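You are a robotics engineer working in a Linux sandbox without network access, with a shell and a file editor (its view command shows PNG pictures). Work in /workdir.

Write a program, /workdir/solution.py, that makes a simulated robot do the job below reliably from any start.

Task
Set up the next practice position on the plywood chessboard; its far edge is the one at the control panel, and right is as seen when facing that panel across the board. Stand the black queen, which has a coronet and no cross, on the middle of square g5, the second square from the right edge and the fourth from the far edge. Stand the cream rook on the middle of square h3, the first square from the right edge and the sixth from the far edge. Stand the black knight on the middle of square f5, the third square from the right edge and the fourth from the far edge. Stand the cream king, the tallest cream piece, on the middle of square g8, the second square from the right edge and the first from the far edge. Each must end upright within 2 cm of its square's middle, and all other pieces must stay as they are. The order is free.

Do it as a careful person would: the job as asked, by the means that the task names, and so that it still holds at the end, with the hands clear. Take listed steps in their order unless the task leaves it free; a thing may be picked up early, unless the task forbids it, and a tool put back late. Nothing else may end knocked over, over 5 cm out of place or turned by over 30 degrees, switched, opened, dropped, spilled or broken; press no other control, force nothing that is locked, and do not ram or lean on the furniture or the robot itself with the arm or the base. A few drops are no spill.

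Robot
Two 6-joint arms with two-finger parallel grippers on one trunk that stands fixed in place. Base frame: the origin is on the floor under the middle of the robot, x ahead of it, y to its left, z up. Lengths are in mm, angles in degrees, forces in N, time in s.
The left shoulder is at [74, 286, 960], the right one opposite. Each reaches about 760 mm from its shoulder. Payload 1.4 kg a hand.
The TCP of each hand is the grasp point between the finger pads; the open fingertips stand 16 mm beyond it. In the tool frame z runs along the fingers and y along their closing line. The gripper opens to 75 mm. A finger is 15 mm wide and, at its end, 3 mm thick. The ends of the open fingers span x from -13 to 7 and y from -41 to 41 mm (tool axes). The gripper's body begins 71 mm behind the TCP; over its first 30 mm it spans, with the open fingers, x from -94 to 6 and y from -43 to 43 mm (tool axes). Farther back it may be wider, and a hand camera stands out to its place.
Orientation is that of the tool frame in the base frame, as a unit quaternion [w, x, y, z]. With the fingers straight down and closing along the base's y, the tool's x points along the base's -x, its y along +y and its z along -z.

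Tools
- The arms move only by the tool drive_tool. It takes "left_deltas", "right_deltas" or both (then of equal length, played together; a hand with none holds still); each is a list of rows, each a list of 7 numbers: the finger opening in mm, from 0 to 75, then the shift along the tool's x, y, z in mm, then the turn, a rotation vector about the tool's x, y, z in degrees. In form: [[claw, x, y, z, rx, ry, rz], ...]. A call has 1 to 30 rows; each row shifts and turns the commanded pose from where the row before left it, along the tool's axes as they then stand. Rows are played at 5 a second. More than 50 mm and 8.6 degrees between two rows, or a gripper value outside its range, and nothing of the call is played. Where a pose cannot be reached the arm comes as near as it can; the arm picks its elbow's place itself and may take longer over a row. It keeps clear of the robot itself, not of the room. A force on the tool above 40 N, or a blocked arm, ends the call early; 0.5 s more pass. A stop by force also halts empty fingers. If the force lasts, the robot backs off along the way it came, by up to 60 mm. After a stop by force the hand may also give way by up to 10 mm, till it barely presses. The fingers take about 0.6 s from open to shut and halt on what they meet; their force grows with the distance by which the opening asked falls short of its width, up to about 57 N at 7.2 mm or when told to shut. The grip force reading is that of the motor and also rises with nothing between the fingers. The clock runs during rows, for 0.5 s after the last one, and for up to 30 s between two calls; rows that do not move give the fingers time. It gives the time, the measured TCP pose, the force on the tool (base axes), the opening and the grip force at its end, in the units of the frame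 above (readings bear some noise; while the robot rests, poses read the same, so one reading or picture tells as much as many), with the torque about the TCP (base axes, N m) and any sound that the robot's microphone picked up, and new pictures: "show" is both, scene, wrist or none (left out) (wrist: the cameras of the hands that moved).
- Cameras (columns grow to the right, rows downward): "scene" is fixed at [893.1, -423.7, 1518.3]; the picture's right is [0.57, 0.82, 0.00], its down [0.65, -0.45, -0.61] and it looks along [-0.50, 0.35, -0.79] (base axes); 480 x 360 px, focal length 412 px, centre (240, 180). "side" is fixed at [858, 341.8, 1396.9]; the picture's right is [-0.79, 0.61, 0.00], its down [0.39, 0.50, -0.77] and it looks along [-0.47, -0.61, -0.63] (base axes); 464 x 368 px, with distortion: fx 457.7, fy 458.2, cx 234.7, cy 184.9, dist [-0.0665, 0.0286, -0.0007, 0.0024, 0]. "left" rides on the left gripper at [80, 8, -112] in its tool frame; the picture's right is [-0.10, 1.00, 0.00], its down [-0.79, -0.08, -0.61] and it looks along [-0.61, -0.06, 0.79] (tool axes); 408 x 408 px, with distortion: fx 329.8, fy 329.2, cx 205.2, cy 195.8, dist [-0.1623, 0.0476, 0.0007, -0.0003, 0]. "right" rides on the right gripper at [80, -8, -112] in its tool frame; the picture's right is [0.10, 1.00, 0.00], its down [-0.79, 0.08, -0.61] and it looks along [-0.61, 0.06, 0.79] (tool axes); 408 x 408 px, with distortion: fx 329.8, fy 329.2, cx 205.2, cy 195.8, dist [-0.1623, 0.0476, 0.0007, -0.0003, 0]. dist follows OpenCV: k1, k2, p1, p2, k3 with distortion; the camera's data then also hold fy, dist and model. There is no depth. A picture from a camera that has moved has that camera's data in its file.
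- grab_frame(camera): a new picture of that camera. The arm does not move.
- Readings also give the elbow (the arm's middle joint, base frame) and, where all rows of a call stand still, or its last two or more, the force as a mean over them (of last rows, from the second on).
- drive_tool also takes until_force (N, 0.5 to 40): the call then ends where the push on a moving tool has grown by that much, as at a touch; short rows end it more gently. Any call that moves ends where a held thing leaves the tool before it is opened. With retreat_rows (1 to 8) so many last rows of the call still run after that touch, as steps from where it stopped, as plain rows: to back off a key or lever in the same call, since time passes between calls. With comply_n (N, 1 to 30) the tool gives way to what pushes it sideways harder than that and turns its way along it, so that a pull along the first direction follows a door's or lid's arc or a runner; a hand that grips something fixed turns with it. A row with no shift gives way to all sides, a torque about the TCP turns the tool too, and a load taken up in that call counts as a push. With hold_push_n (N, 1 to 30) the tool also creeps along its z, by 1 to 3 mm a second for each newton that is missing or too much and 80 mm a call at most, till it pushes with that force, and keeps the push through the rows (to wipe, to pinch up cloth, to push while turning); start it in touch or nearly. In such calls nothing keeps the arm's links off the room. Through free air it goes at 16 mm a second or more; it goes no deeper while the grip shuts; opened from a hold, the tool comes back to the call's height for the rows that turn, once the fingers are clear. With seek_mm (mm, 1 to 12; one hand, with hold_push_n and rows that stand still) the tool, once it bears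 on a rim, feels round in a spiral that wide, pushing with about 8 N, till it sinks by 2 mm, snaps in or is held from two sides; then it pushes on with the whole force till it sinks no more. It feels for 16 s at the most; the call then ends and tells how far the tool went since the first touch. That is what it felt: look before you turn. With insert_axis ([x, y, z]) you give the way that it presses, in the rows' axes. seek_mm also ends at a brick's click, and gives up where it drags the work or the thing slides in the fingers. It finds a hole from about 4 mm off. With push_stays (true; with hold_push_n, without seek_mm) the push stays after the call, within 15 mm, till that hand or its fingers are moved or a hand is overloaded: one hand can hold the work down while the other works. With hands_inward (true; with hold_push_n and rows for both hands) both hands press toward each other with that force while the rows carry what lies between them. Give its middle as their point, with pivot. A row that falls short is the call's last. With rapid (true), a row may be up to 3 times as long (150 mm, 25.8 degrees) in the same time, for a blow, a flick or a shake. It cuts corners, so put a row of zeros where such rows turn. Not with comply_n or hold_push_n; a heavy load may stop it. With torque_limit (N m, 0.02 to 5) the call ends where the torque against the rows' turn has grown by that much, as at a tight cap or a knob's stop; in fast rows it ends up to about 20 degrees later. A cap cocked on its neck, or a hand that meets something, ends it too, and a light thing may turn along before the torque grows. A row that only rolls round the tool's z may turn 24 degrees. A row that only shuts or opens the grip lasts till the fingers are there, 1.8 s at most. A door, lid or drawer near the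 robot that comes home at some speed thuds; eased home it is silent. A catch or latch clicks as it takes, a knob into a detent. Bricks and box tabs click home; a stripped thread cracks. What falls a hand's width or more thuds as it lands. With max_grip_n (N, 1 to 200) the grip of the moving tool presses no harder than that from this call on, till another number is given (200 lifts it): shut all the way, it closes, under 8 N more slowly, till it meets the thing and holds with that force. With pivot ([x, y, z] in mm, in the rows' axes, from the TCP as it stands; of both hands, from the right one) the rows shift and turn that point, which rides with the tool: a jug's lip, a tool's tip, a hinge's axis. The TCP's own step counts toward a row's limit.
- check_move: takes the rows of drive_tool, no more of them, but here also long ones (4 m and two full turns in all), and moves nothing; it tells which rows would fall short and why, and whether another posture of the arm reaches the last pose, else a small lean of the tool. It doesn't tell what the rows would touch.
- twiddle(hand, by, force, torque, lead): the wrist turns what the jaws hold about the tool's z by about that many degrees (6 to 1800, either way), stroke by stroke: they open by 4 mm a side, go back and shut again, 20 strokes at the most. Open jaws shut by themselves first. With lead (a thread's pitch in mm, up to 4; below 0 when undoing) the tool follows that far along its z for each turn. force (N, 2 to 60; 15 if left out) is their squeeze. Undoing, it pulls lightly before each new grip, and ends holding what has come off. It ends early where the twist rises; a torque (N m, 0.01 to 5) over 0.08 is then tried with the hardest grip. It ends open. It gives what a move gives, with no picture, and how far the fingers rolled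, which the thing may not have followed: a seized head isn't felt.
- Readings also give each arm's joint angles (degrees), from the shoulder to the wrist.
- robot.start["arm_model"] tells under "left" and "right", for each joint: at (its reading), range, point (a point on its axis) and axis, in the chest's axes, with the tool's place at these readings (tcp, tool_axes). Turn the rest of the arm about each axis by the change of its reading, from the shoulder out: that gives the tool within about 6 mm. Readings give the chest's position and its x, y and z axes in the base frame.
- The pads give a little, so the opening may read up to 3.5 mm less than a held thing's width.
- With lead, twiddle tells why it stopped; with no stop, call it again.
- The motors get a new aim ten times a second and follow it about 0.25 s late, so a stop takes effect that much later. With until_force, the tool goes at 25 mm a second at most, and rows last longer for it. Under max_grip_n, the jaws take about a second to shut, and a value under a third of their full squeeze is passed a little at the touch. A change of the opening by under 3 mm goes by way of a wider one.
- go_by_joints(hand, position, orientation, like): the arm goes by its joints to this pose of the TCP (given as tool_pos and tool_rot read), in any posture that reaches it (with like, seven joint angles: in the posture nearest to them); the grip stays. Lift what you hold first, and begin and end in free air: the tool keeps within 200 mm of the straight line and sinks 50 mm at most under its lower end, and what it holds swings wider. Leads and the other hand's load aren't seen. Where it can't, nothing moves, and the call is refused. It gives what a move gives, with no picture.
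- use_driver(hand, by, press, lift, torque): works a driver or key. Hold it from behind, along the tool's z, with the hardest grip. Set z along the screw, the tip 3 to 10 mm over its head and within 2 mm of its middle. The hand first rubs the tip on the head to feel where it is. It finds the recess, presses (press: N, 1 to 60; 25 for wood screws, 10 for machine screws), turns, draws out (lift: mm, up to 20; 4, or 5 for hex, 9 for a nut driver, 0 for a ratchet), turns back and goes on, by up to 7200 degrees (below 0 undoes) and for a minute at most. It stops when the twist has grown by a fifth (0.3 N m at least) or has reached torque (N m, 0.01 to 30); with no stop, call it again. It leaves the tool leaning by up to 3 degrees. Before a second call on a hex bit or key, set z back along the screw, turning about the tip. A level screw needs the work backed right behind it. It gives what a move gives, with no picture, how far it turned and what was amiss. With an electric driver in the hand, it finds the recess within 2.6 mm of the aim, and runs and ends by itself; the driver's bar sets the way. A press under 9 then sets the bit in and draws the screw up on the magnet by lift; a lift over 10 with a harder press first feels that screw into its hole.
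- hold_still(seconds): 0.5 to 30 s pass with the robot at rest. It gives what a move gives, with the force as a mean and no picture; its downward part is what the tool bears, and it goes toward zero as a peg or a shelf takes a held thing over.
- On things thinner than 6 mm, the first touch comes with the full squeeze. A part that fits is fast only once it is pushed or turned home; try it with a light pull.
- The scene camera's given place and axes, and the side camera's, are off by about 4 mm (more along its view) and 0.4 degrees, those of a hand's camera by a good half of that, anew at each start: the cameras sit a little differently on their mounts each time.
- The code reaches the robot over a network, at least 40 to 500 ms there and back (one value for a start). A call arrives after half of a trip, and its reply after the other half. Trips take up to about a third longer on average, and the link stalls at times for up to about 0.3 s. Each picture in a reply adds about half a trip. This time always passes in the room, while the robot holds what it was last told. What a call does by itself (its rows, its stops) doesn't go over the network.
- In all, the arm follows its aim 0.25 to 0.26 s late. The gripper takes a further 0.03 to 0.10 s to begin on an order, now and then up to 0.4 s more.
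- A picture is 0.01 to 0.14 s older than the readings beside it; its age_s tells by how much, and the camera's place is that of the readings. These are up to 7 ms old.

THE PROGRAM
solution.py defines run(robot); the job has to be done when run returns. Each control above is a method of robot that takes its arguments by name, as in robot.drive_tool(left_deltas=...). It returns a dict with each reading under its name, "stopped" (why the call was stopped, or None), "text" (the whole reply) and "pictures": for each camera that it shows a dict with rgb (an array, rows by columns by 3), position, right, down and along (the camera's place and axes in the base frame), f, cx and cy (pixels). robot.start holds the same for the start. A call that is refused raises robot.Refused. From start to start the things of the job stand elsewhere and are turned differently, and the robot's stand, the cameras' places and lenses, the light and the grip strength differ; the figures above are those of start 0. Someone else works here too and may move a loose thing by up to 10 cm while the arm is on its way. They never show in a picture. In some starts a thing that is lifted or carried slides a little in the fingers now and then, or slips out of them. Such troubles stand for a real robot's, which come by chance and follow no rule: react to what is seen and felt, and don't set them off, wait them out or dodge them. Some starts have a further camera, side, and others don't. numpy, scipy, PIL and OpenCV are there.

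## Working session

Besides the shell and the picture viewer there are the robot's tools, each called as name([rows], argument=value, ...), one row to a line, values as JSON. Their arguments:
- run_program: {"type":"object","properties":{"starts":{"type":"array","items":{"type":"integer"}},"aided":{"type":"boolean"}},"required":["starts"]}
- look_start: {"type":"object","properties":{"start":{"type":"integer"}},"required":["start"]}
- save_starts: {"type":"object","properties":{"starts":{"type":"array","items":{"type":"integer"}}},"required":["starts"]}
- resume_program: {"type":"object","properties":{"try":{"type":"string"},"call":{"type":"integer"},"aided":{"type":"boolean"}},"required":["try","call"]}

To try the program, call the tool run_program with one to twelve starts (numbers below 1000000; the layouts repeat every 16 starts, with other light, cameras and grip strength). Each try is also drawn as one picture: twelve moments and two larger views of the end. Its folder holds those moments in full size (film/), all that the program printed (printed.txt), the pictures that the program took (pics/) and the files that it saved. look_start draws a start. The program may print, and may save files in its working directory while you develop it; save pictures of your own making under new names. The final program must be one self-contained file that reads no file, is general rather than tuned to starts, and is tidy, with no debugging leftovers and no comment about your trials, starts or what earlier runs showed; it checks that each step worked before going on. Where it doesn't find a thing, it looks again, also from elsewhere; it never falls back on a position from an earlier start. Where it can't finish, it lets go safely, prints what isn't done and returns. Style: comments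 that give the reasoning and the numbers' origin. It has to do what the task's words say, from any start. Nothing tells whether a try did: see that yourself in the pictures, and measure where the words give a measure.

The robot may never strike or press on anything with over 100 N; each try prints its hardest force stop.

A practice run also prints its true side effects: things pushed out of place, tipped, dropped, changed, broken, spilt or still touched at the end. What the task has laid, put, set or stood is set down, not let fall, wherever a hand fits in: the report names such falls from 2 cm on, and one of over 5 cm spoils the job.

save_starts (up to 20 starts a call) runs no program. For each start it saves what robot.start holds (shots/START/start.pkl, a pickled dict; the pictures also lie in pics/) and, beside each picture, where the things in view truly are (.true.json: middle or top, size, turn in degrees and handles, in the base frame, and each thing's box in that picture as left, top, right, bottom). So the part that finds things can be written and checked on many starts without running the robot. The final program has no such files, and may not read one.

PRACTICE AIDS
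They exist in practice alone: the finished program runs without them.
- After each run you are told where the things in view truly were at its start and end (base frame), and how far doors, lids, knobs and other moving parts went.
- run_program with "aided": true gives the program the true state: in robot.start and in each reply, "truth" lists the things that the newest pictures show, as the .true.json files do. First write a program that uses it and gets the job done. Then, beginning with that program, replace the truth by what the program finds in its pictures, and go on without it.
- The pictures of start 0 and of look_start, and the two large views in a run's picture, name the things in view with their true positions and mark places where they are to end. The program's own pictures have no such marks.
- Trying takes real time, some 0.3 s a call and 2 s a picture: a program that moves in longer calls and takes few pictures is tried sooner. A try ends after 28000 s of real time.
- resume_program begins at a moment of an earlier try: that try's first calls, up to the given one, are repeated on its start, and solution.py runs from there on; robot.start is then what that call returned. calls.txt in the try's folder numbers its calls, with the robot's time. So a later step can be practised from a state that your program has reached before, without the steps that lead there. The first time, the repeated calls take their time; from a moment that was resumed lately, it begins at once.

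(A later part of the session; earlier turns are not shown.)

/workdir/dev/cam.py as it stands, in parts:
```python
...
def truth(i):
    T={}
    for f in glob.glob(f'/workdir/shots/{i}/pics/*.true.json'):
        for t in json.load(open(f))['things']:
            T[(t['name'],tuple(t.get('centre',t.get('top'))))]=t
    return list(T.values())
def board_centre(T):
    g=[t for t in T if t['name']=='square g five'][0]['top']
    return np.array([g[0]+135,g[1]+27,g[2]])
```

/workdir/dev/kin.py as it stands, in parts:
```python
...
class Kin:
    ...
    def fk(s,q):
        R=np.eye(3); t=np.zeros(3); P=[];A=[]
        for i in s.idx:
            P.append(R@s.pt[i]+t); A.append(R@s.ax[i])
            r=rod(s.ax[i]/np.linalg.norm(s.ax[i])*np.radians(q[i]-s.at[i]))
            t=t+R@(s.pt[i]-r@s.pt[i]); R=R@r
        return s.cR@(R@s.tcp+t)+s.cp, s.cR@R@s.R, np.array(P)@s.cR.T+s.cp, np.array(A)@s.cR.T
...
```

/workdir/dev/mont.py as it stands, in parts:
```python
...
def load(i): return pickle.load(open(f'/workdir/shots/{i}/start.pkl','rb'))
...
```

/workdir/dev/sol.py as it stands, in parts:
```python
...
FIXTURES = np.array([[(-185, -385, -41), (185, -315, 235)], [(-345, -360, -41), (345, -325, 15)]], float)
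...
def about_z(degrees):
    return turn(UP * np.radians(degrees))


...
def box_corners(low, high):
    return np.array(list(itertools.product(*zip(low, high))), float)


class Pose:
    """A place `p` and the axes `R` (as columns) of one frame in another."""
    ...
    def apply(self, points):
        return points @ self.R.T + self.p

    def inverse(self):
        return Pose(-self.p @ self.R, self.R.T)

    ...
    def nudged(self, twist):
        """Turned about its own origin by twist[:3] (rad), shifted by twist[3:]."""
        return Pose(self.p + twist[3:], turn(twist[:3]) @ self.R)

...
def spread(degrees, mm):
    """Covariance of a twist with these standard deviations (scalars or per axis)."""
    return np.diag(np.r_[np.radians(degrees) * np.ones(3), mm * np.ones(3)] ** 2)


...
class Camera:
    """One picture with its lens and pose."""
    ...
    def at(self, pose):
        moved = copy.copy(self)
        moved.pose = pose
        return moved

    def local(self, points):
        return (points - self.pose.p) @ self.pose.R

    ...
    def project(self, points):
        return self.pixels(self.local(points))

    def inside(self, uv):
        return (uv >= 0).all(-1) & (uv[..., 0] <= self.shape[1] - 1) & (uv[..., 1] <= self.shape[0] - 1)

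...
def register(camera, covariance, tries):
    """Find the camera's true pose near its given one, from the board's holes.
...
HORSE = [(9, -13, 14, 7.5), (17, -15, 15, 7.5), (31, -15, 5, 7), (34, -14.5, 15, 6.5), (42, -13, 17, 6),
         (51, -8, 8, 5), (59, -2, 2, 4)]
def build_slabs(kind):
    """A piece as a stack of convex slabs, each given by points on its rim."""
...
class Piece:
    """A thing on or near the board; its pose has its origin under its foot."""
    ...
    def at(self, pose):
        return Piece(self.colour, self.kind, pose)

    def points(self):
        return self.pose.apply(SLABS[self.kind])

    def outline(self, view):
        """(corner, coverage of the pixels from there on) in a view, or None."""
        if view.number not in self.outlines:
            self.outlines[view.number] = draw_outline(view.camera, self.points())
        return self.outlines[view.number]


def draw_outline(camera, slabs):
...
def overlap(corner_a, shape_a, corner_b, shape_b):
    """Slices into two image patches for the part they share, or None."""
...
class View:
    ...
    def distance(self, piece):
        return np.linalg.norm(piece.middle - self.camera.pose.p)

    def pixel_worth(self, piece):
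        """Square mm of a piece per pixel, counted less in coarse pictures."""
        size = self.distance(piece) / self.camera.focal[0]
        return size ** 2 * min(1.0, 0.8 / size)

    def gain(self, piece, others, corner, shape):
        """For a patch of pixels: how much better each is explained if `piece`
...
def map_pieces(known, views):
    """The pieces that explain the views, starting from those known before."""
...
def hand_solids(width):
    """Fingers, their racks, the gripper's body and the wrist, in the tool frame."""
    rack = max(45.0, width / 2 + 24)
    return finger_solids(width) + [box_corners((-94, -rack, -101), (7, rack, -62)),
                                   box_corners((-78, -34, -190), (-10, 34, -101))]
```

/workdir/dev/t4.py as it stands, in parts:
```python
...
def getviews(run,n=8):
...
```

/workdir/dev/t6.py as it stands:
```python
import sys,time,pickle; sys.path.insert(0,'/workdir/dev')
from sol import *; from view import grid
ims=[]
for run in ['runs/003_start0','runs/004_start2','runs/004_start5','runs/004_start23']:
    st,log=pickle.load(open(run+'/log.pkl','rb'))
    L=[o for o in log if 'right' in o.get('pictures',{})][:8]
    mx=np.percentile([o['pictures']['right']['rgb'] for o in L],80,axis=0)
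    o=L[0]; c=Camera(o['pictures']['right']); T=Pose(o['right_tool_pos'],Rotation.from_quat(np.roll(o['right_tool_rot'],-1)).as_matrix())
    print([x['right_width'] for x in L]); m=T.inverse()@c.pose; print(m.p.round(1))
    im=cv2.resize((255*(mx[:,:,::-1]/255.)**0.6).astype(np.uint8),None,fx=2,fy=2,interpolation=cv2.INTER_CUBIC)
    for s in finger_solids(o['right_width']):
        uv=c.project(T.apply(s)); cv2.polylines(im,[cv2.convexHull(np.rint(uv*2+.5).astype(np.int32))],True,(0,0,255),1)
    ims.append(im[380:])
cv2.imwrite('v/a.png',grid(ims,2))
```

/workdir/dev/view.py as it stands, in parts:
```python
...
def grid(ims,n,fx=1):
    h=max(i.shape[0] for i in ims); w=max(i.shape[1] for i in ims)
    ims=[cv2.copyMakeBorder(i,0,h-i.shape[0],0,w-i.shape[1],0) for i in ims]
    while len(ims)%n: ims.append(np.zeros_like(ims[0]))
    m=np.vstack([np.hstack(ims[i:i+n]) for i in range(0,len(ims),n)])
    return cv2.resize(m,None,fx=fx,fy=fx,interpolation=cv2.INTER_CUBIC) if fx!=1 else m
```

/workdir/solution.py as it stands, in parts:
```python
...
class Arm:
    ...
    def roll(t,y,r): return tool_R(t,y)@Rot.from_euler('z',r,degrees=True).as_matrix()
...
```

View /workdir/v/a.png

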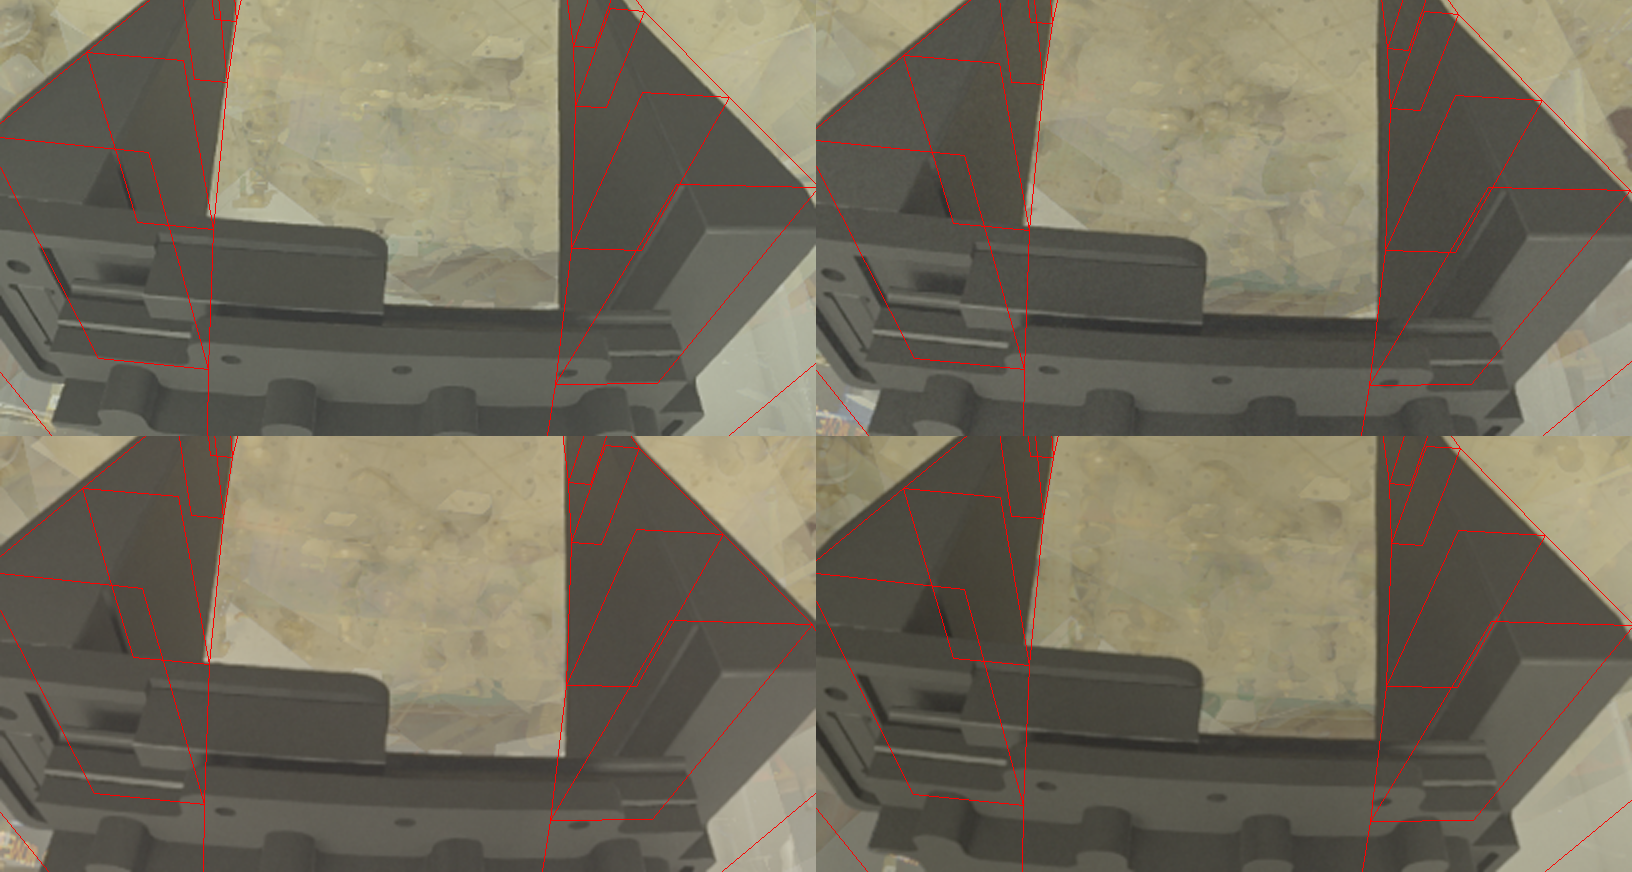

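```bash
cd /workdir; export OMP_NUM_THREADS=1; sed -i 's/ims.append(im\[380:\])/ims.append(im[270:450,80:740])/; s/grid(ims,2)/grid(ims,1,1.5)/' dev/t6.py; python3 dev/t6.py >/dev/null
```

```text
(no output)
```

View /workdir/v/a.png

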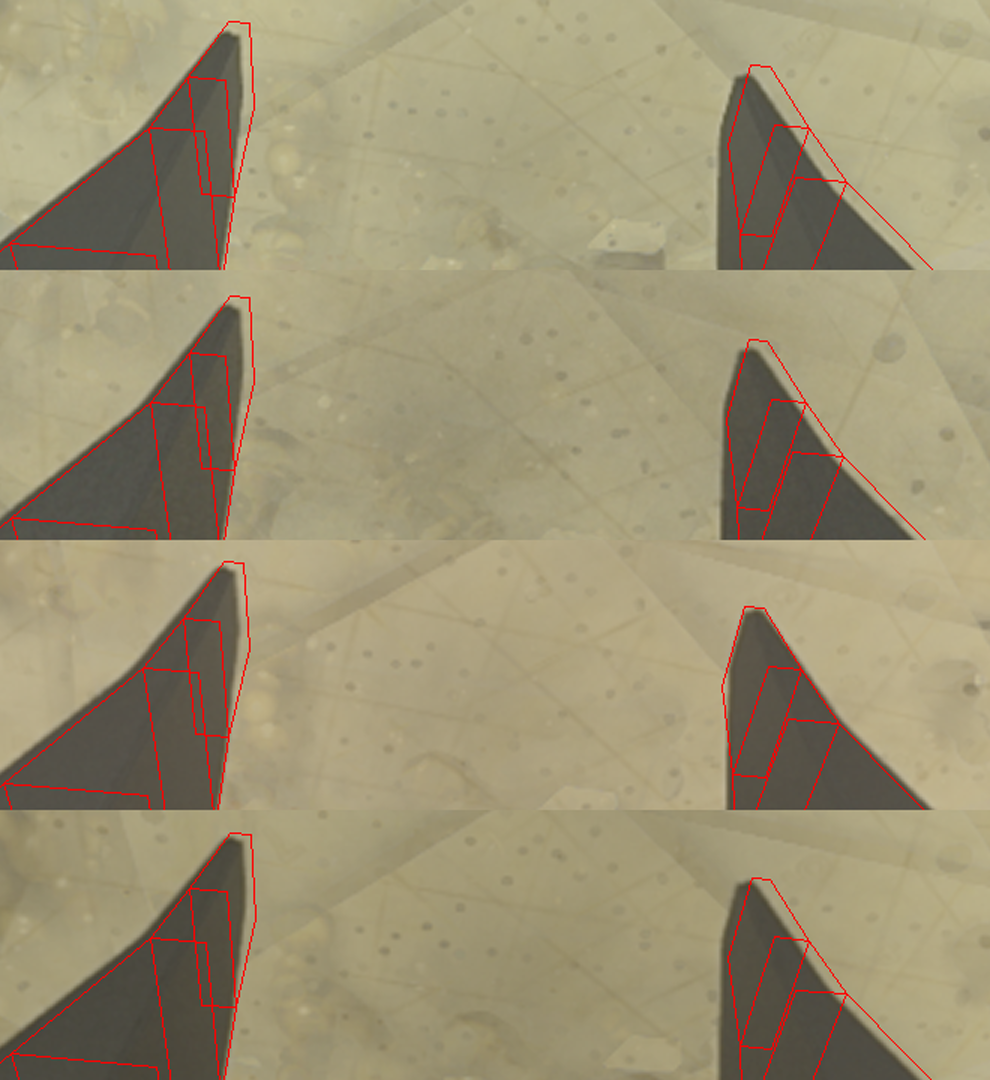

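```bash
cd /workdir; export OMP_NUM_THREADS=1; cat > dev/t7.py <<'E'
import sys,time,pickle; sys.path.insert(0,'/workdir/dev')
from t4 import *
data=[]
for run in ['runs/003_start0','runs/004_start2','runs/004_start5','runs/004_start23']:
    st,o0,views=getviews(run,16); ps=map_pieces([],views[:10])
    t=[t for t in st['truth'] if t['name']=='black knight'][0]; print(t)
    data.append((st['truth'],o0,views,ps,t))
pickle.dump(data,open('v/views.pkl','wb'))
ims=[]
for _,o0,views,ps,t in data:
    P=Pose(np.r_[np.array(t['centre'][:2])-o0[:2],0],about_z(t['yaw']))
    k=Piece('black','knight',P)
    row=[]
    for v in views[2:]:
        uv=v.camera.project(k.middle); d=v.distance(k)
        if v.camera.inside(uv) and v.camera.local(k.middle)[2]>0 and d<260:
            s=d/330*100/200 # px per out px
            s=(100/d*330)/200
            M=np.array([[s,0,uv[0]-100*s],[0,s,uv[1]-100*s]])
            im=cv2.warpAffine((255*(v.camera.rgb[:,:,::-1]/255.)**0.5).astype(np.uint8),M,(200,200),flags=cv2.WARP_INVERSE_MAP|cv2.INTER_CUBIC)
            for sl in k.points():
                cv2.polylines(im,[cv2.convexHull(np.rint((v.camera.project(sl)-M[:,2])/s).astype(np.int32))],True,(0,0,255),1)
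            row.append(im)
    ims+= (row[-7:]+[np.zeros((200,200,3),np.uint8)]*7)[:7]
cv2.imwrite('v/a.png',grid(ims,7))
E
python3 dev/t7.py
```

```text
59 48 45 55 45 56 46 67 41 21 16 24 11 29 28 55 {'name': 'black knight', 'centre': [638.0, -22.0, 820.0], 'size': [32.0, 29.0, 59.0], 'yaw': 132.0, 'tilt': 0, 'foot_top_z': [791.0, 850.0]}
44 40 41 47 40 48 46 62 33 18 17 23 13 26 24 39 {'name': 'black knight', 'centre': [623.0, -43.0, 820.0], 'size': [32.0, 29.0, 59.0], 'yaw': 134.0, 'tilt': 0, 'foot_top_z': [791.0, 850.0]}
38 38 38 46 37 44 41 57 35 17 14 16 9 28 21 37 {'name': 'black knight', 'centre': [617.0, -6.0, 820.0], 'size': [32.0, 29.0, 59.0], 'yaw': -101.0, 'tilt': 0, 'foot_top_z': [791.0, 850.0]}
39 33 34 40 33 42 38 55 39 15 14 19 11 26 25 38 {'name': 'black knight', 'centre': [609.0, -84.0, 820.0], 'size': [32.0, 29.0, 59.0], 'yaw': -83.0, 'tilt': 0, 'foot_top_z': [791.0, 850.0]}
```

View /workdir/v/a.png

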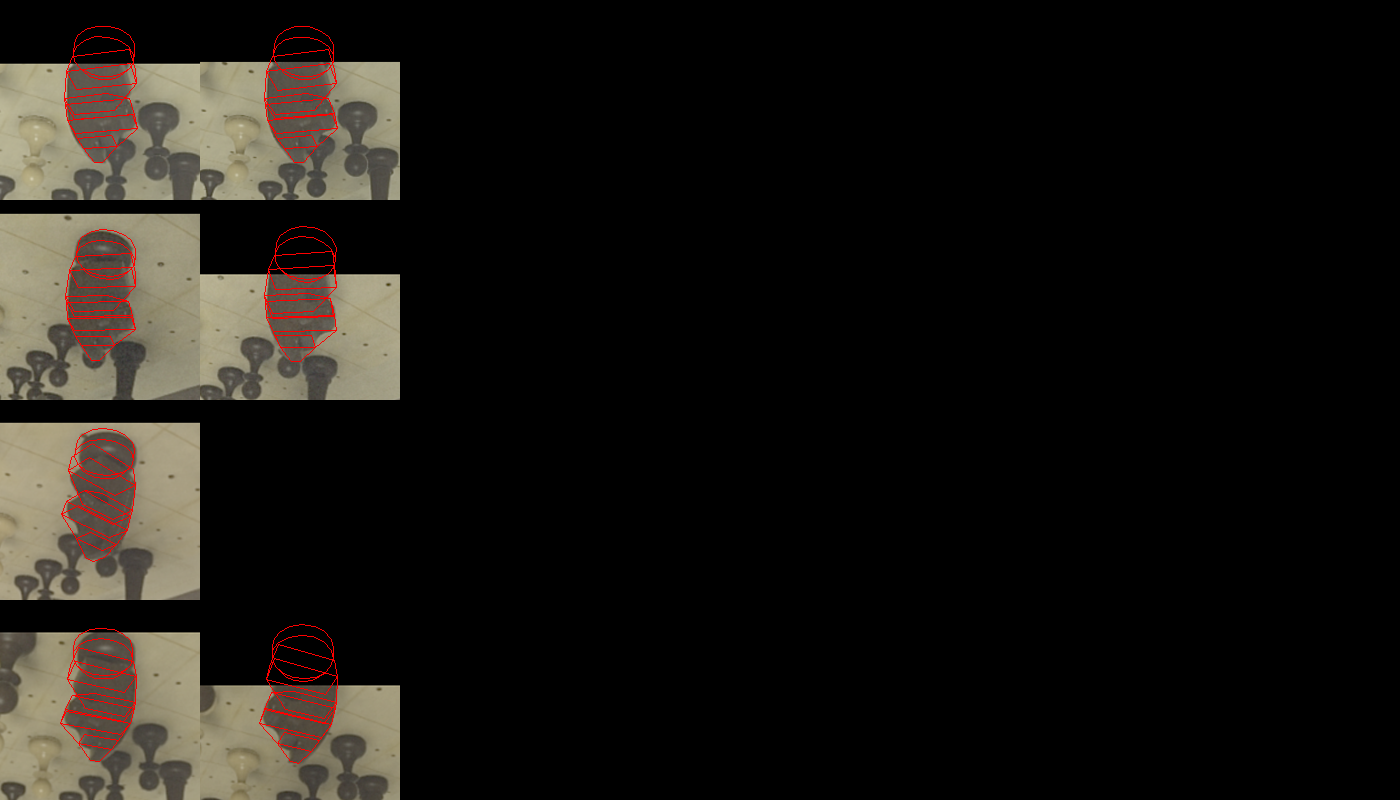

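```bash
cd /workdir; export OMP_NUM_THREADS=1; cat > dev/t8.py <<'E'
import sys,time,pickle; sys.path.insert(0,'/workdir/dev')
import sol
from t4 import *
data=pickle.load(open('v/views.pkl','rb'))
items=[]
for T,o0,views,ps,t in data:
    for t in [t for t in T if t['name'].endswith('knight')]:
        R=about_z(t['yaw']); P=Pose(np.r_[np.array(t['centre'][:2])-o0[:2],0]-1.5*R[:,0],R)
        k=Piece('black' if 'black' in t['name'] else 'cream','knight',P)
        others=[p for p in ps if np.linalg.norm(p.pose.p-P.p)>12]
        for v in views:
            d=k.outline(v)
            if d:
                corner=d[0]-10; shape=tuple(np.add(d[1].shape,20)); g,f=v.gain(k,others,corner,shape)
                if f.sum()>50: items.append((k,v,corner,g*v.pixel_worth(k)))
print(len(items))
def score(H):
    sol.HORSE[:]=[tuple(h) for h in H]; S=build_slabs('knight'); tot=0
    for k,v,corner,g in items:
        d=draw_outline(v.camera,k.pose.apply(S))
        if d:
            s=overlap(corner,g.shape,d[0],d[1].shape)
            if s: tot+=(g[s[0]]*d[1][s[1]]).sum()
    return tot
H0=np.array(sol.HORSE); zs=[9,16,24,31,35,42,50,59]
H=np.array([[z]+[np.interp(z,H0[:,0],H0[:,j]) for j in (1,2,3)] for z in zs]).round(0)
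best=score(H); print(score(H0),best)
for step in (2,1,1,.5):
    for i in range(len(H)):
        for j in (1,2,3,0):
            if j==0 and i in(0,len(H)-1): continue
            for s in (step,-step):
                while True:
                    G=H.copy(); G[i,j]+=s
                    if G[i,3]<2 or G[i,2]-G[i,1]<2 or (np.diff(G[:,0])<1).any(): break
                    sc=score(G)
                    if sc>best+2: best,H=sc,G
                    else: break
    print(best,H.tolist())
E
time python3 dev/t8.py
```

```text
68
42396.61912877385 42356.63689744044
44103.3022065658 [[9.0, 3.0, 10.0, 10.0], [18.0, -13.0, 13.0, 8.0], [26.0, -13.0, 12.0, 7.0], [33.0, -13.0, 1.0, 5.0], [35.0, -12.0, 17.0, 4.0], [42.0, -11.0, 15.0, 4.0], [50.0, -9.0, 7.0, 5.0], [59.0, 0.0, 4.0, 4.0]]
44425.08035024823 [[9.0, -3.0, 10.0, 11.0], [18.0, -14.0, 13.0, 8.0], [25.0, -13.0, 11.0, 8.0], [32.0, -14.0, 5.0, 4.0], [35.0, -14.0, 17.0, 5.0], [42.0, -11.0, 16.0, 4.0], [50.0, -9.0, 7.0, 5.0], [59.0, -1.0, 3.0, 4.0]]
44554.50117702124 [[9.0, -2.0, 10.0, 11.0], [18.0, -14.0, 13.0, 8.0], [24.0, -12.0, 11.0, 9.0], [32.0, -14.0, 5.0, 4.0], [35.0, -13.0, 17.0, 5.0], [42.0, -12.0, 16.0, 4.0], [50.0, -8.0, 7.0, 6.0], [59.0, -1.0, 3.0, 4.0]]
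44576.00924686629 [[9.0, -2.0, 10.0, 11.0], [18.0, -14.0, 13.0, 8.5], [23.5, -12.0, 11.0, 9.0], [31.5, -14.0, 5.0, 4.0], [35.0, -13.0, 17.0, 5.0], [42.0, -12.0, 16.0, 3.5], [50.0, -8.0, 6.5, 6.0], [59.0, -1.0, 3.0, 4.0]]
real	0m5.847s
user	0m5.651s
sys	0m0.153s
```

```bash
cd /workdir; export OMP_NUM_THREADS=1; cat > dev/t9.py <<'E'
import sys,time,pickle; sys.path.insert(0,'/workdir/dev')
from t4 import *
ims=[]
for run in ['runs/003_start0','runs/004_start2','runs/004_start23']:
    st,log=pickle.load(open(run+'/log.pkl','rb')); o0=board_centre(st['truth']); B=Pose(o0)
    for o in [o for o in log if 'scene' in o.get('pictures',{})][1:3]:
        c=Camera(o['pictures']['right']); T=Pose(o['right_tool_pos'],Rotation.from_quat(np.roll(o['right_tool_rot'],-1)).as_matrix())
        m=T.inverse()@c.pose
        c=c.at(B.inverse()@c.pose); sc,tw,_=register(c,spread(3,7),30000); T=c.pose.nudged(tw)@m.inverse()
        for name in ('scene','side'):
            c=Camera(o['pictures'][name]); c0=Camera(st['pictures'][name]); c0=c0.at(B.inverse()@c0.pose); sc,tw,_=register(c0,spread(.5,6),6000); c=c.at(c0.pose.nudged(tw))
            uv=c.project(T.apply(np.array([20,0,-90.]))); s=1/3
            M=np.array([[s,0,uv[0]-200*s],[0,s,uv[1]-200*s]])
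            im=cv2.warpAffine((255*(c.rgb[:,:,::-1]/255.)**0.45).astype(np.uint8),M,(400,400),flags=cv2.WARP_INVERSE_MAP|cv2.INTER_CUBIC)
            cam=m.apply(box_corners((-13,-13,-24),(13,13,2)))
            for sl in hand_solids(o['right_width'])+[cam]:
                cv2.polylines(im,[cv2.convexHull(np.rint((c.project(T.apply(sl))-M[:,2])/s).astype(np.int32))],True,(0,0,255),1)
            ims.append(im)
cv2.imwrite('v/a.png',grid(ims,4))
E
python3 dev/t9.py
```

```text
Traceback (most recent call last):
  File "/workdir/dev/t9.py", line 11, in <module>
    c=Camera(o['pictures'][name]); c0=Camera(st['pictures'][name]); c0=c0.at(B.inverse()@c0.pose); sc,tw,_=register(c0,spread(.5,6),6000); c=c.at(c0.pose.nudged(tw))
             ~~~~~~~~~~~~~^^^^^^
KeyError: 'side'
```

View /workdir/v/a.png

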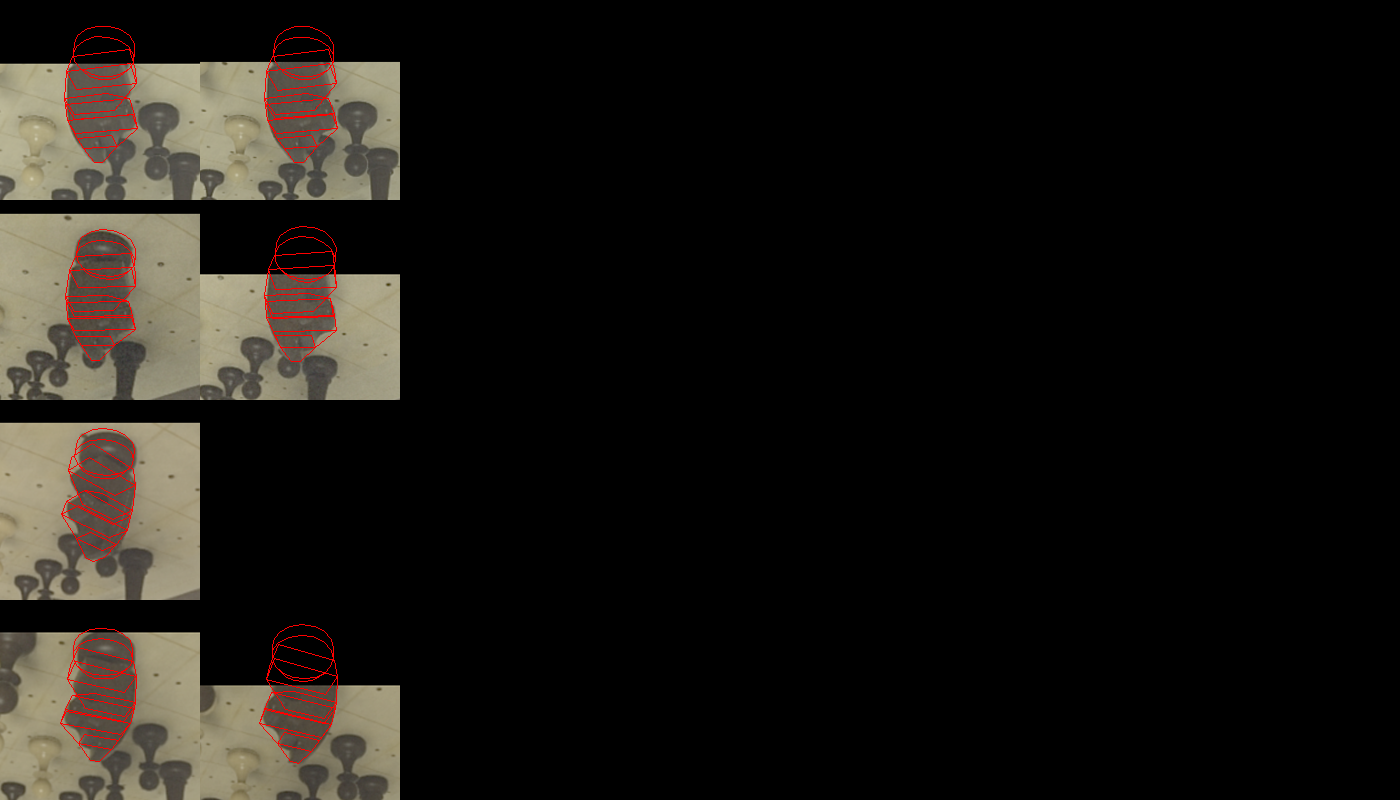

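```bash
cd /workdir; export OMP_NUM_THREADS=1; sed -i "s/for name in ('scene','side'):/for name in ('scene',):/; s/'runs\/004_start23'\]/'runs\/004_start23','runs\/004_start5']/" dev/t9.py; python3 dev/t9.py
```

```text
(no output)
```

View /workdir/v/a.png

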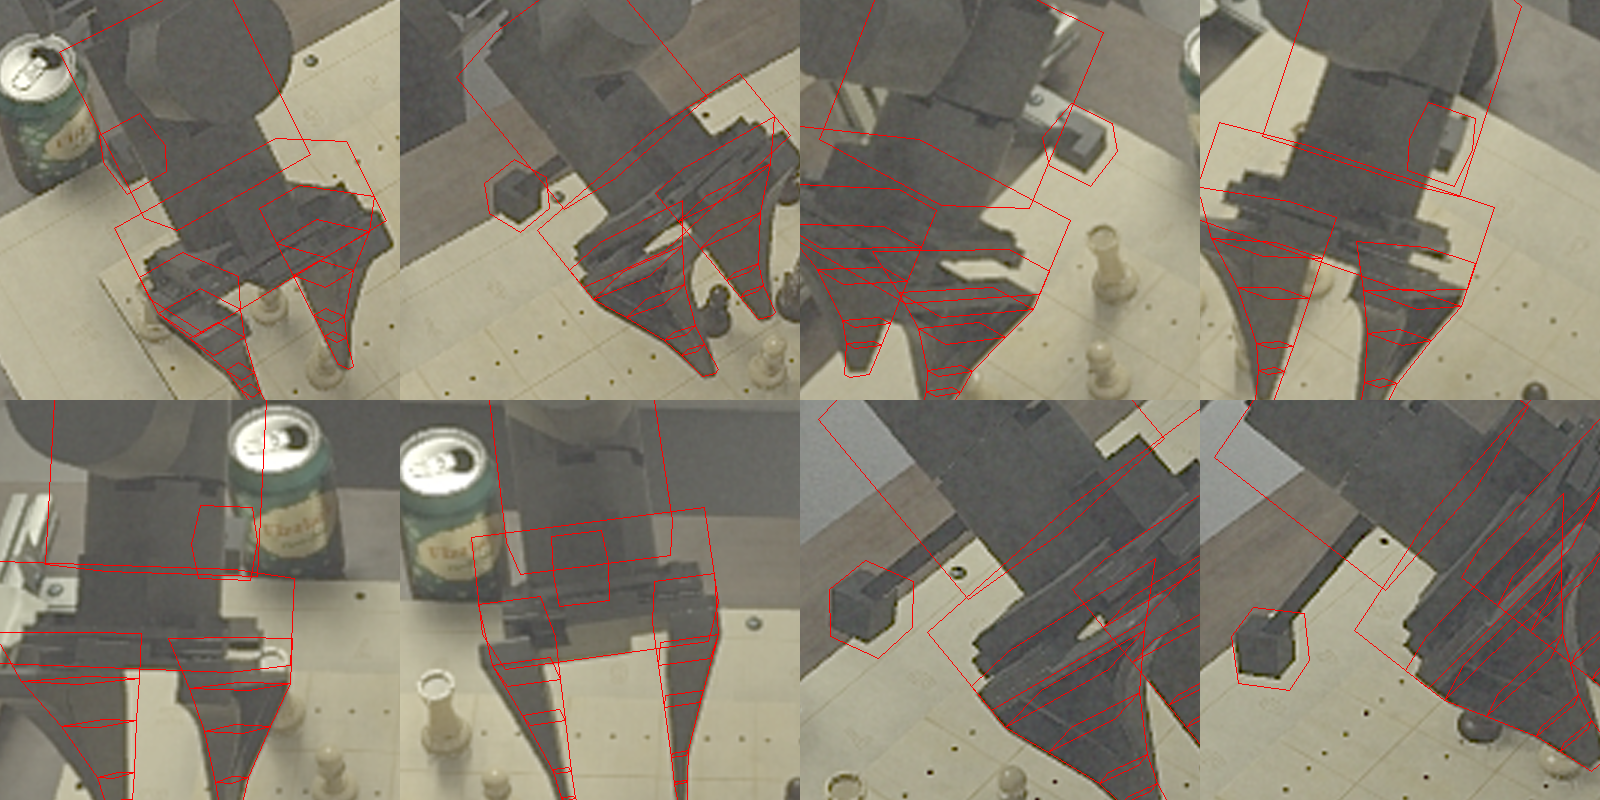

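```bash
cd /workdir; export OMP_NUM_THREADS=1; cat > dev/t5.py <<'E'
import sys,pickle; sys.path.insert(0,'/workdir/dev')
import numpy as np
from kin import *
from sol import Pose
np.set_printoptions(precision=2,suppress=True,linewidth=200)
def q2R(q): return Rot.from_quat(np.roll(q,-1)).as_matrix()
def ik(k,p,R,q):
    q=np.array(q,float)
    for _ in range(30):
        pp,RR,P,A=k.fk(q)
        e=np.r_[p-pp,200*Rot.from_matrix(R@RR.T).as_rotvec()]
        J=np.vstack([np.cross(A,pp-P).T,200*A.T])
        q[k.idx]+=np.degrees(np.linalg.solve(J.T@J+10*np.eye(6),J.T@e))
    return q
rd=lambda o:Pose(o['right_tool_pos'],q2R(o['right_tool_rot']))
for run in sys.argv[1:]:
    st,log=pickle.load(open(run+'/log.pkl','rb')); k=Kin(st,'right'); prev=np.array(st['right_joint angles'])
    print(run); cmd=rd(st); last=rd(st)
    for o in log:
        cmd=cmd@(last.inverse()@Pose(*o['cmd'])); last=rd(o)
        qr=ik(k,last.p,last.R,o['right_joint angles']); qc=ik(k,cmd.p,cmd.R,qr)
        print(' '.join('%6.1f'%x for x in (qr-prev)[k.idx]),'|',' '.join('%5.2f'%x for x in (qc-qr)[k.idx]),'|',' '.join('%5.1f'%x for x in last.p-cmd.p),'| q3 %.0f'%qr[3], 'OOR' if 'out of reach' in o['text'] else ''); prev=qr
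E
python3 dev/t5.py runs/004_start2 runs/004_start23
```

```text
runs/004_start2
  -1.3   23.1  -17.8  -12.9   -0.0  -11.3 | -0.20 -0.05  0.71 -0.83 -0.03 -0.20 |  -1.0   1.3   2.8 | q3 70 
 -10.4   12.6  -10.1   -4.8   -0.0   -0.3 | -0.09  0.06  0.39 -0.40 -0.16 -0.19 |  -0.1   0.4   2.1 | q3 60 
   1.1    0.0    0.1    3.2   -6.8  -43.2 |  0.16 -0.18  0.44 -0.24 -0.21 -0.35 |   0.4  -1.7   0.6 | q3 60 
  21.6   -6.1   11.1  -13.3    9.4   54.6 | -0.17  0.02 -1.13  0.46  0.15  0.18 |  -3.3   0.5  -5.1 | q3 71 
  -3.6   -0.0   -2.2   11.5    6.1   47.1 | -0.31  0.23 -0.81  0.33  0.02  0.17 |  -2.6   1.6  -1.9 | q3 69 
  -8.3    8.3  -13.4  -22.1   -8.8  -56.9 | -0.24  1.09 -0.81 -0.32 -0.42 -0.40 |  -4.1   0.8   4.6 | q3 55 
  -5.5   -2.4   13.7  -12.8   -4.0   74.2 | -0.27 -0.64  0.04 -0.45 -0.28  0.33 |  -2.0   1.7  -7.2 | q3 69 
   5.1    2.5  -13.7   12.0    3.1  -74.3 |  0.20  0.05  0.21 -0.33  0.26 -0.18 |  -0.4  -1.1   1.2 | q3 55 
   1.9   -6.2   19.0  -14.0    1.5  -79.3 | -0.06 -0.46 -0.20 -0.26 -0.15 -0.32 |  -2.0  -0.1  -6.3 | q3 74 
  -4.7    5.0  -17.5   13.6   -2.6   75.3 | -0.25  0.50  0.07 -0.29 -0.50  0.39 |  -0.9   0.6   4.5 | q3 57 
  -8.8   -0.4   11.8    3.0   -0.8   -2.4 | -0.18  0.92 -1.75  1.13 -0.15 -0.56 |  -2.2   1.6  -0.7 | q3 68 
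   2.0    4.0   -5.1  -28.7    1.6    5.7 |  0.25  1.49 -1.75  0.06  0.24  0.36 |  -5.6  -2.1   3.2 | q3 63 
   0.6   10.5  -13.7    1.8    0.4    0.6 |  0.14  1.96 -2.46  1.23  0.53  0.48 |  -2.7  -0.4   7.3 | q3 50 
  11.8   -8.9   21.1  -16.4    0.5    0.6 |  0.14 -0.71  0.16 -0.65  0.08  0.18 |  -1.6  -1.8  -8.3 | q3 71 
   0.1    3.9   -9.0    0.9   -0.2   -0.0 |  0.19  1.83 -1.26  0.51 -0.07 -0.09 |  -1.4  -2.7  12.5 | q3 62 
  14.5   -7.5   10.7   12.2    0.5    0.3 | -0.48 -0.16 -0.84  0.82 -0.20 -0.20 |  -2.7   3.6  -5.3 | q3 72 
  -0.9    4.9   -9.8    2.7    0.0   -0.2 | -0.27  1.16 -0.53  0.09 -0.21 -0.29 |  -1.7   2.0   8.5 | q3 63 
 -16.7  -18.0    7.3   50.4    0.3   -2.2 | -0.04 -0.93 -0.16 -0.03 -0.03 -0.15 |  -0.7   0.2  -6.6 | q3 70 
runs/004_start23
  -0.4   23.5  -23.7   -7.7   -0.0  -10.2 | -0.27  1.30 -1.67  0.44  0.17 -0.39 |  -5.2   1.9   1.1 | q3 72 
 -10.4   14.6  -14.4   -2.1    0.3   -0.8 | -0.14  0.95 -0.80 -0.13 -0.02 -0.02 |  -3.2   1.2   3.6 | q3 58 
   0.9    0.3    1.0    1.5   -6.8  -43.1 |  0.17 -0.31  0.23  0.24 -0.22  0.03 |   1.7  -2.0  -1.2 | q3 59 
  21.3   -6.4   10.3  -11.4    8.7   54.9 |  0.21 -0.50 -0.15 -0.43  0.69  0.49 |  -2.6  -1.0  -4.6 | q3 69 
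  -3.0   -0.2   -0.1    8.8    6.6   47.2 | -0.19 -0.89 -0.06  0.44  0.48  0.42 |   0.1   2.8  -6.4 | q3 69 
  -8.7    7.0  -13.4  -20.8   -8.7  -57.2 | -0.10  0.48 -0.00 -0.78 -0.16 -0.27 |  -3.1   0.2   3.0 | q3 55 
  -5.4   -1.9   13.3  -13.3   -4.3   74.4 | -0.14 -0.99  0.71 -0.63  0.10  0.43 |  -0.3   1.5  -6.3 | q3 69 
   5.3    2.6  -13.4   12.0    3.4  -74.0 |  0.20 -0.25  0.58 -0.37  0.48 -0.40 |   0.6  -0.2   0.6 | q3 55 
   1.7   -5.6   17.9  -13.4    1.5  -79.9 | -0.09 -1.22  0.92 -0.70 -0.12 -0.35 |   0.6   0.7  -7.0 | q3 73 
  -4.7    3.9  -15.6   12.4   -3.1   75.4 | -0.31  0.09  0.52 -0.16 -0.20  0.50 |   1.0   2.0   3.6 | q3 58 
  -8.1    1.3    7.0    5.3   -0.2   -1.8 | -0.25  0.96 -0.42  0.82  0.02 -0.18 |   2.7   2.2   6.3 | q3 65 
  -1.0    4.6   -2.8  -29.2   -0.2    3.7 | -0.26  0.32  0.06 -0.87 -0.03  0.48 |  -2.3   2.6   1.5 | q3 62 
   0.0   10.0  -14.6    2.1    0.0    0.7 | -0.10 -0.03  1.01 -0.81  0.15  0.55 |   0.8   1.0   4.7 | q3 47 
  10.8  -15.5   33.0  -22.4   -1.2    0.2 |  0.09 -0.92  0.09 -0.43  0.27  0.20 |  -1.5  -0.6 -10.1 | q3 80 
   0.2    5.2  -10.4    1.9    0.0   -0.1 |  0.26  0.85 -0.67  0.48  0.51 -0.01 |  -0.5  -1.5   5.7 | q3 70 
  14.0  -10.2   13.9   11.0    1.1   -0.6 |  0.12 -0.75 -0.87  1.52  0.62  0.33 |   0.4   0.6  -9.1 | q3 84 
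  -0.1    3.9   -7.2    1.5    0.2    0.0 |  0.15  1.00 -1.23  1.20  0.67  0.41 |  -0.4   0.0   4.4 | q3 76 
 -12.7  -10.7   -6.5   56.9    2.7    1.4 |  0.11 -0.66 -0.89  0.69  0.55  0.43 |  -0.4   0.5  -8.0 | q3 70 
```

```bash
cd /workdir; export OMP_NUM_THREADS=1; cat dev/cam.py dev/mont.py; cat > dev/t10.py <<'E'
import sys,time,pickle; sys.path.insert(0,'/workdir/dev')
from t4 import *
import cam
ims=[]
cands=[]
for i in range(56):
    st=pickle.load(open(f'shots/{i}/start.pkl','rb')); B=Pose(board_centre(cam.truth(i)))
    for name in ('scene','side'):
        c=Camera(st['pictures'][name]); c=c.at(B.inverse()@c.pose)
        n=c.inside(c.project(box_corners(*FIXTURES[0]))).sum()
        cands.append((n,i,name,c))
cands.sort(key=lambda x:-x[0])
print([(n,i,name,c.pose.p.round()) for n,i,name,c in cands[:8]])
for n,i,name,c in cands[:6]:
    sc,tw,_=register(c,spread(.5,6),6000); c=c.at(c.pose.nudged(tw))
    im=(255*(c.rgb[:,:,::-1]/255.)**0.5).astype(np.uint8).copy()
    for f in FIXTURES:
        P=box_corners(*f); uv=np.rint(c.project(P)).astype(int)
        for a in range(8):
            for b in range(a):
                if (P[a]!=P[b]).sum()==1: cv2.line(im,tuple(map(int,uv[a])),tuple(map(int,uv[b])),(0,0,255),1)
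    ims.append(im)
cv2.imwrite('v/a.png',grid(ims,3))
E
python3 dev/t10.py
```

```text
import numpy as np, cv2, json, glob, pickle
class Cam:
    def __init__(s,pic):
        s.rgb=pic['rgb']; s.pos=np.array(pic['position'],float)
        M=np.array([pic['right'],pic['down'],pic['along']],float)
        u,_,vt=np.linalg.svd(M); s.R=u@vt
        s.f=np.array([pic['f'],pic.get('fy',pic['f'])]); s.c=np.array([pic['cx'],pic['cy']]); s.d=np.array(pic.get('dist',np.zeros(5)),float)
    def project(s,P):
        X=(P-s.pos)@s.R.T; z=np.maximum(X[...,2],1e-3); x=X[...,0]/z; y=X[...,1]/z
        r2=x*x+y*y; k1,k2,p1,p2,k3=s.d; g=1+r2*(k1+r2*(k2+r2*k3))
        return np.stack([x*g+2*p1*x*y+p2*(r2+2*x*x),y*g+p1*(r2+2*y*y)+2*p2*x*y],-1)*s.f+s.c
def truth(i):
    T={}
    for f in glob.glob(f'/workdir/shots/{i}/pics/*.true.json'):
        for t in json.load(open(f))['things']:
            T[(t['name'],tuple(t.get('centre',t.get('top'))))]=t
    return list(T.values())
def board_centre(T):
    g=[t for t in T if t['name']=='square g five'][0]['top']
    return np.array([g[0]+135,g[1]+27,g[2]])
import pickle, numpy as np, cv2, sys
def load(i): return pickle.load(open(f'/workdir/shots/{i}/start.pkl','rb'))
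def gam(im,g=0.6): return (255*(im/255.)**g).astype(np.uint8)
if __name__=='__main__':
    for cam in ['scene','side','left','right']:
        ims=[]
        for i in range(16):
            s=load(i)
            if cam in s['pictures']:
                im=gam(s['pictures'][cam]['rgb'],0.7)[:,:,::-1].copy()
            else: im=np.zeros((360,480,3),np.uint8)
            print(cam,i,im.shape)
            c=np.zeros((410,480,3),np.uint8); h,w=im.shape[:2]; c[:min(h,410),:min(w,480)]=im[:410,:480]
            cv2.putText(c,str(i),(5,20),0,0.7,(0,255,255),2)
            ims.append(c)
        m=np.vstack([np.hstack(ims[r*4:r*4+4]) for r in range(4)])
        cv2.imwrite(f'/workdir/v/m_{cam}.png',m)
[(np.int64(8), 1, 'side', array([-50., 756., 902.])), (np.int64(8), 4, 'side', array([-91., 630., 823.])), (np.int64(8), 10, 'side', array([-204.,  883.,  818.])), (np.int64(8), 14, 'side', array([-178.,  480.,  713.])), (np.int64(8), 15, 'side', array([-160.,  782.,  906.])), (np.int64(8), 24, 'scene', array([-182.,  709.,  770.])), (np.int64(8), 29, 'side', array([-121.,  601.,  600.])), (np.int64(8), 30, 'scene', array([-200.,  606.,  592.]))]
```

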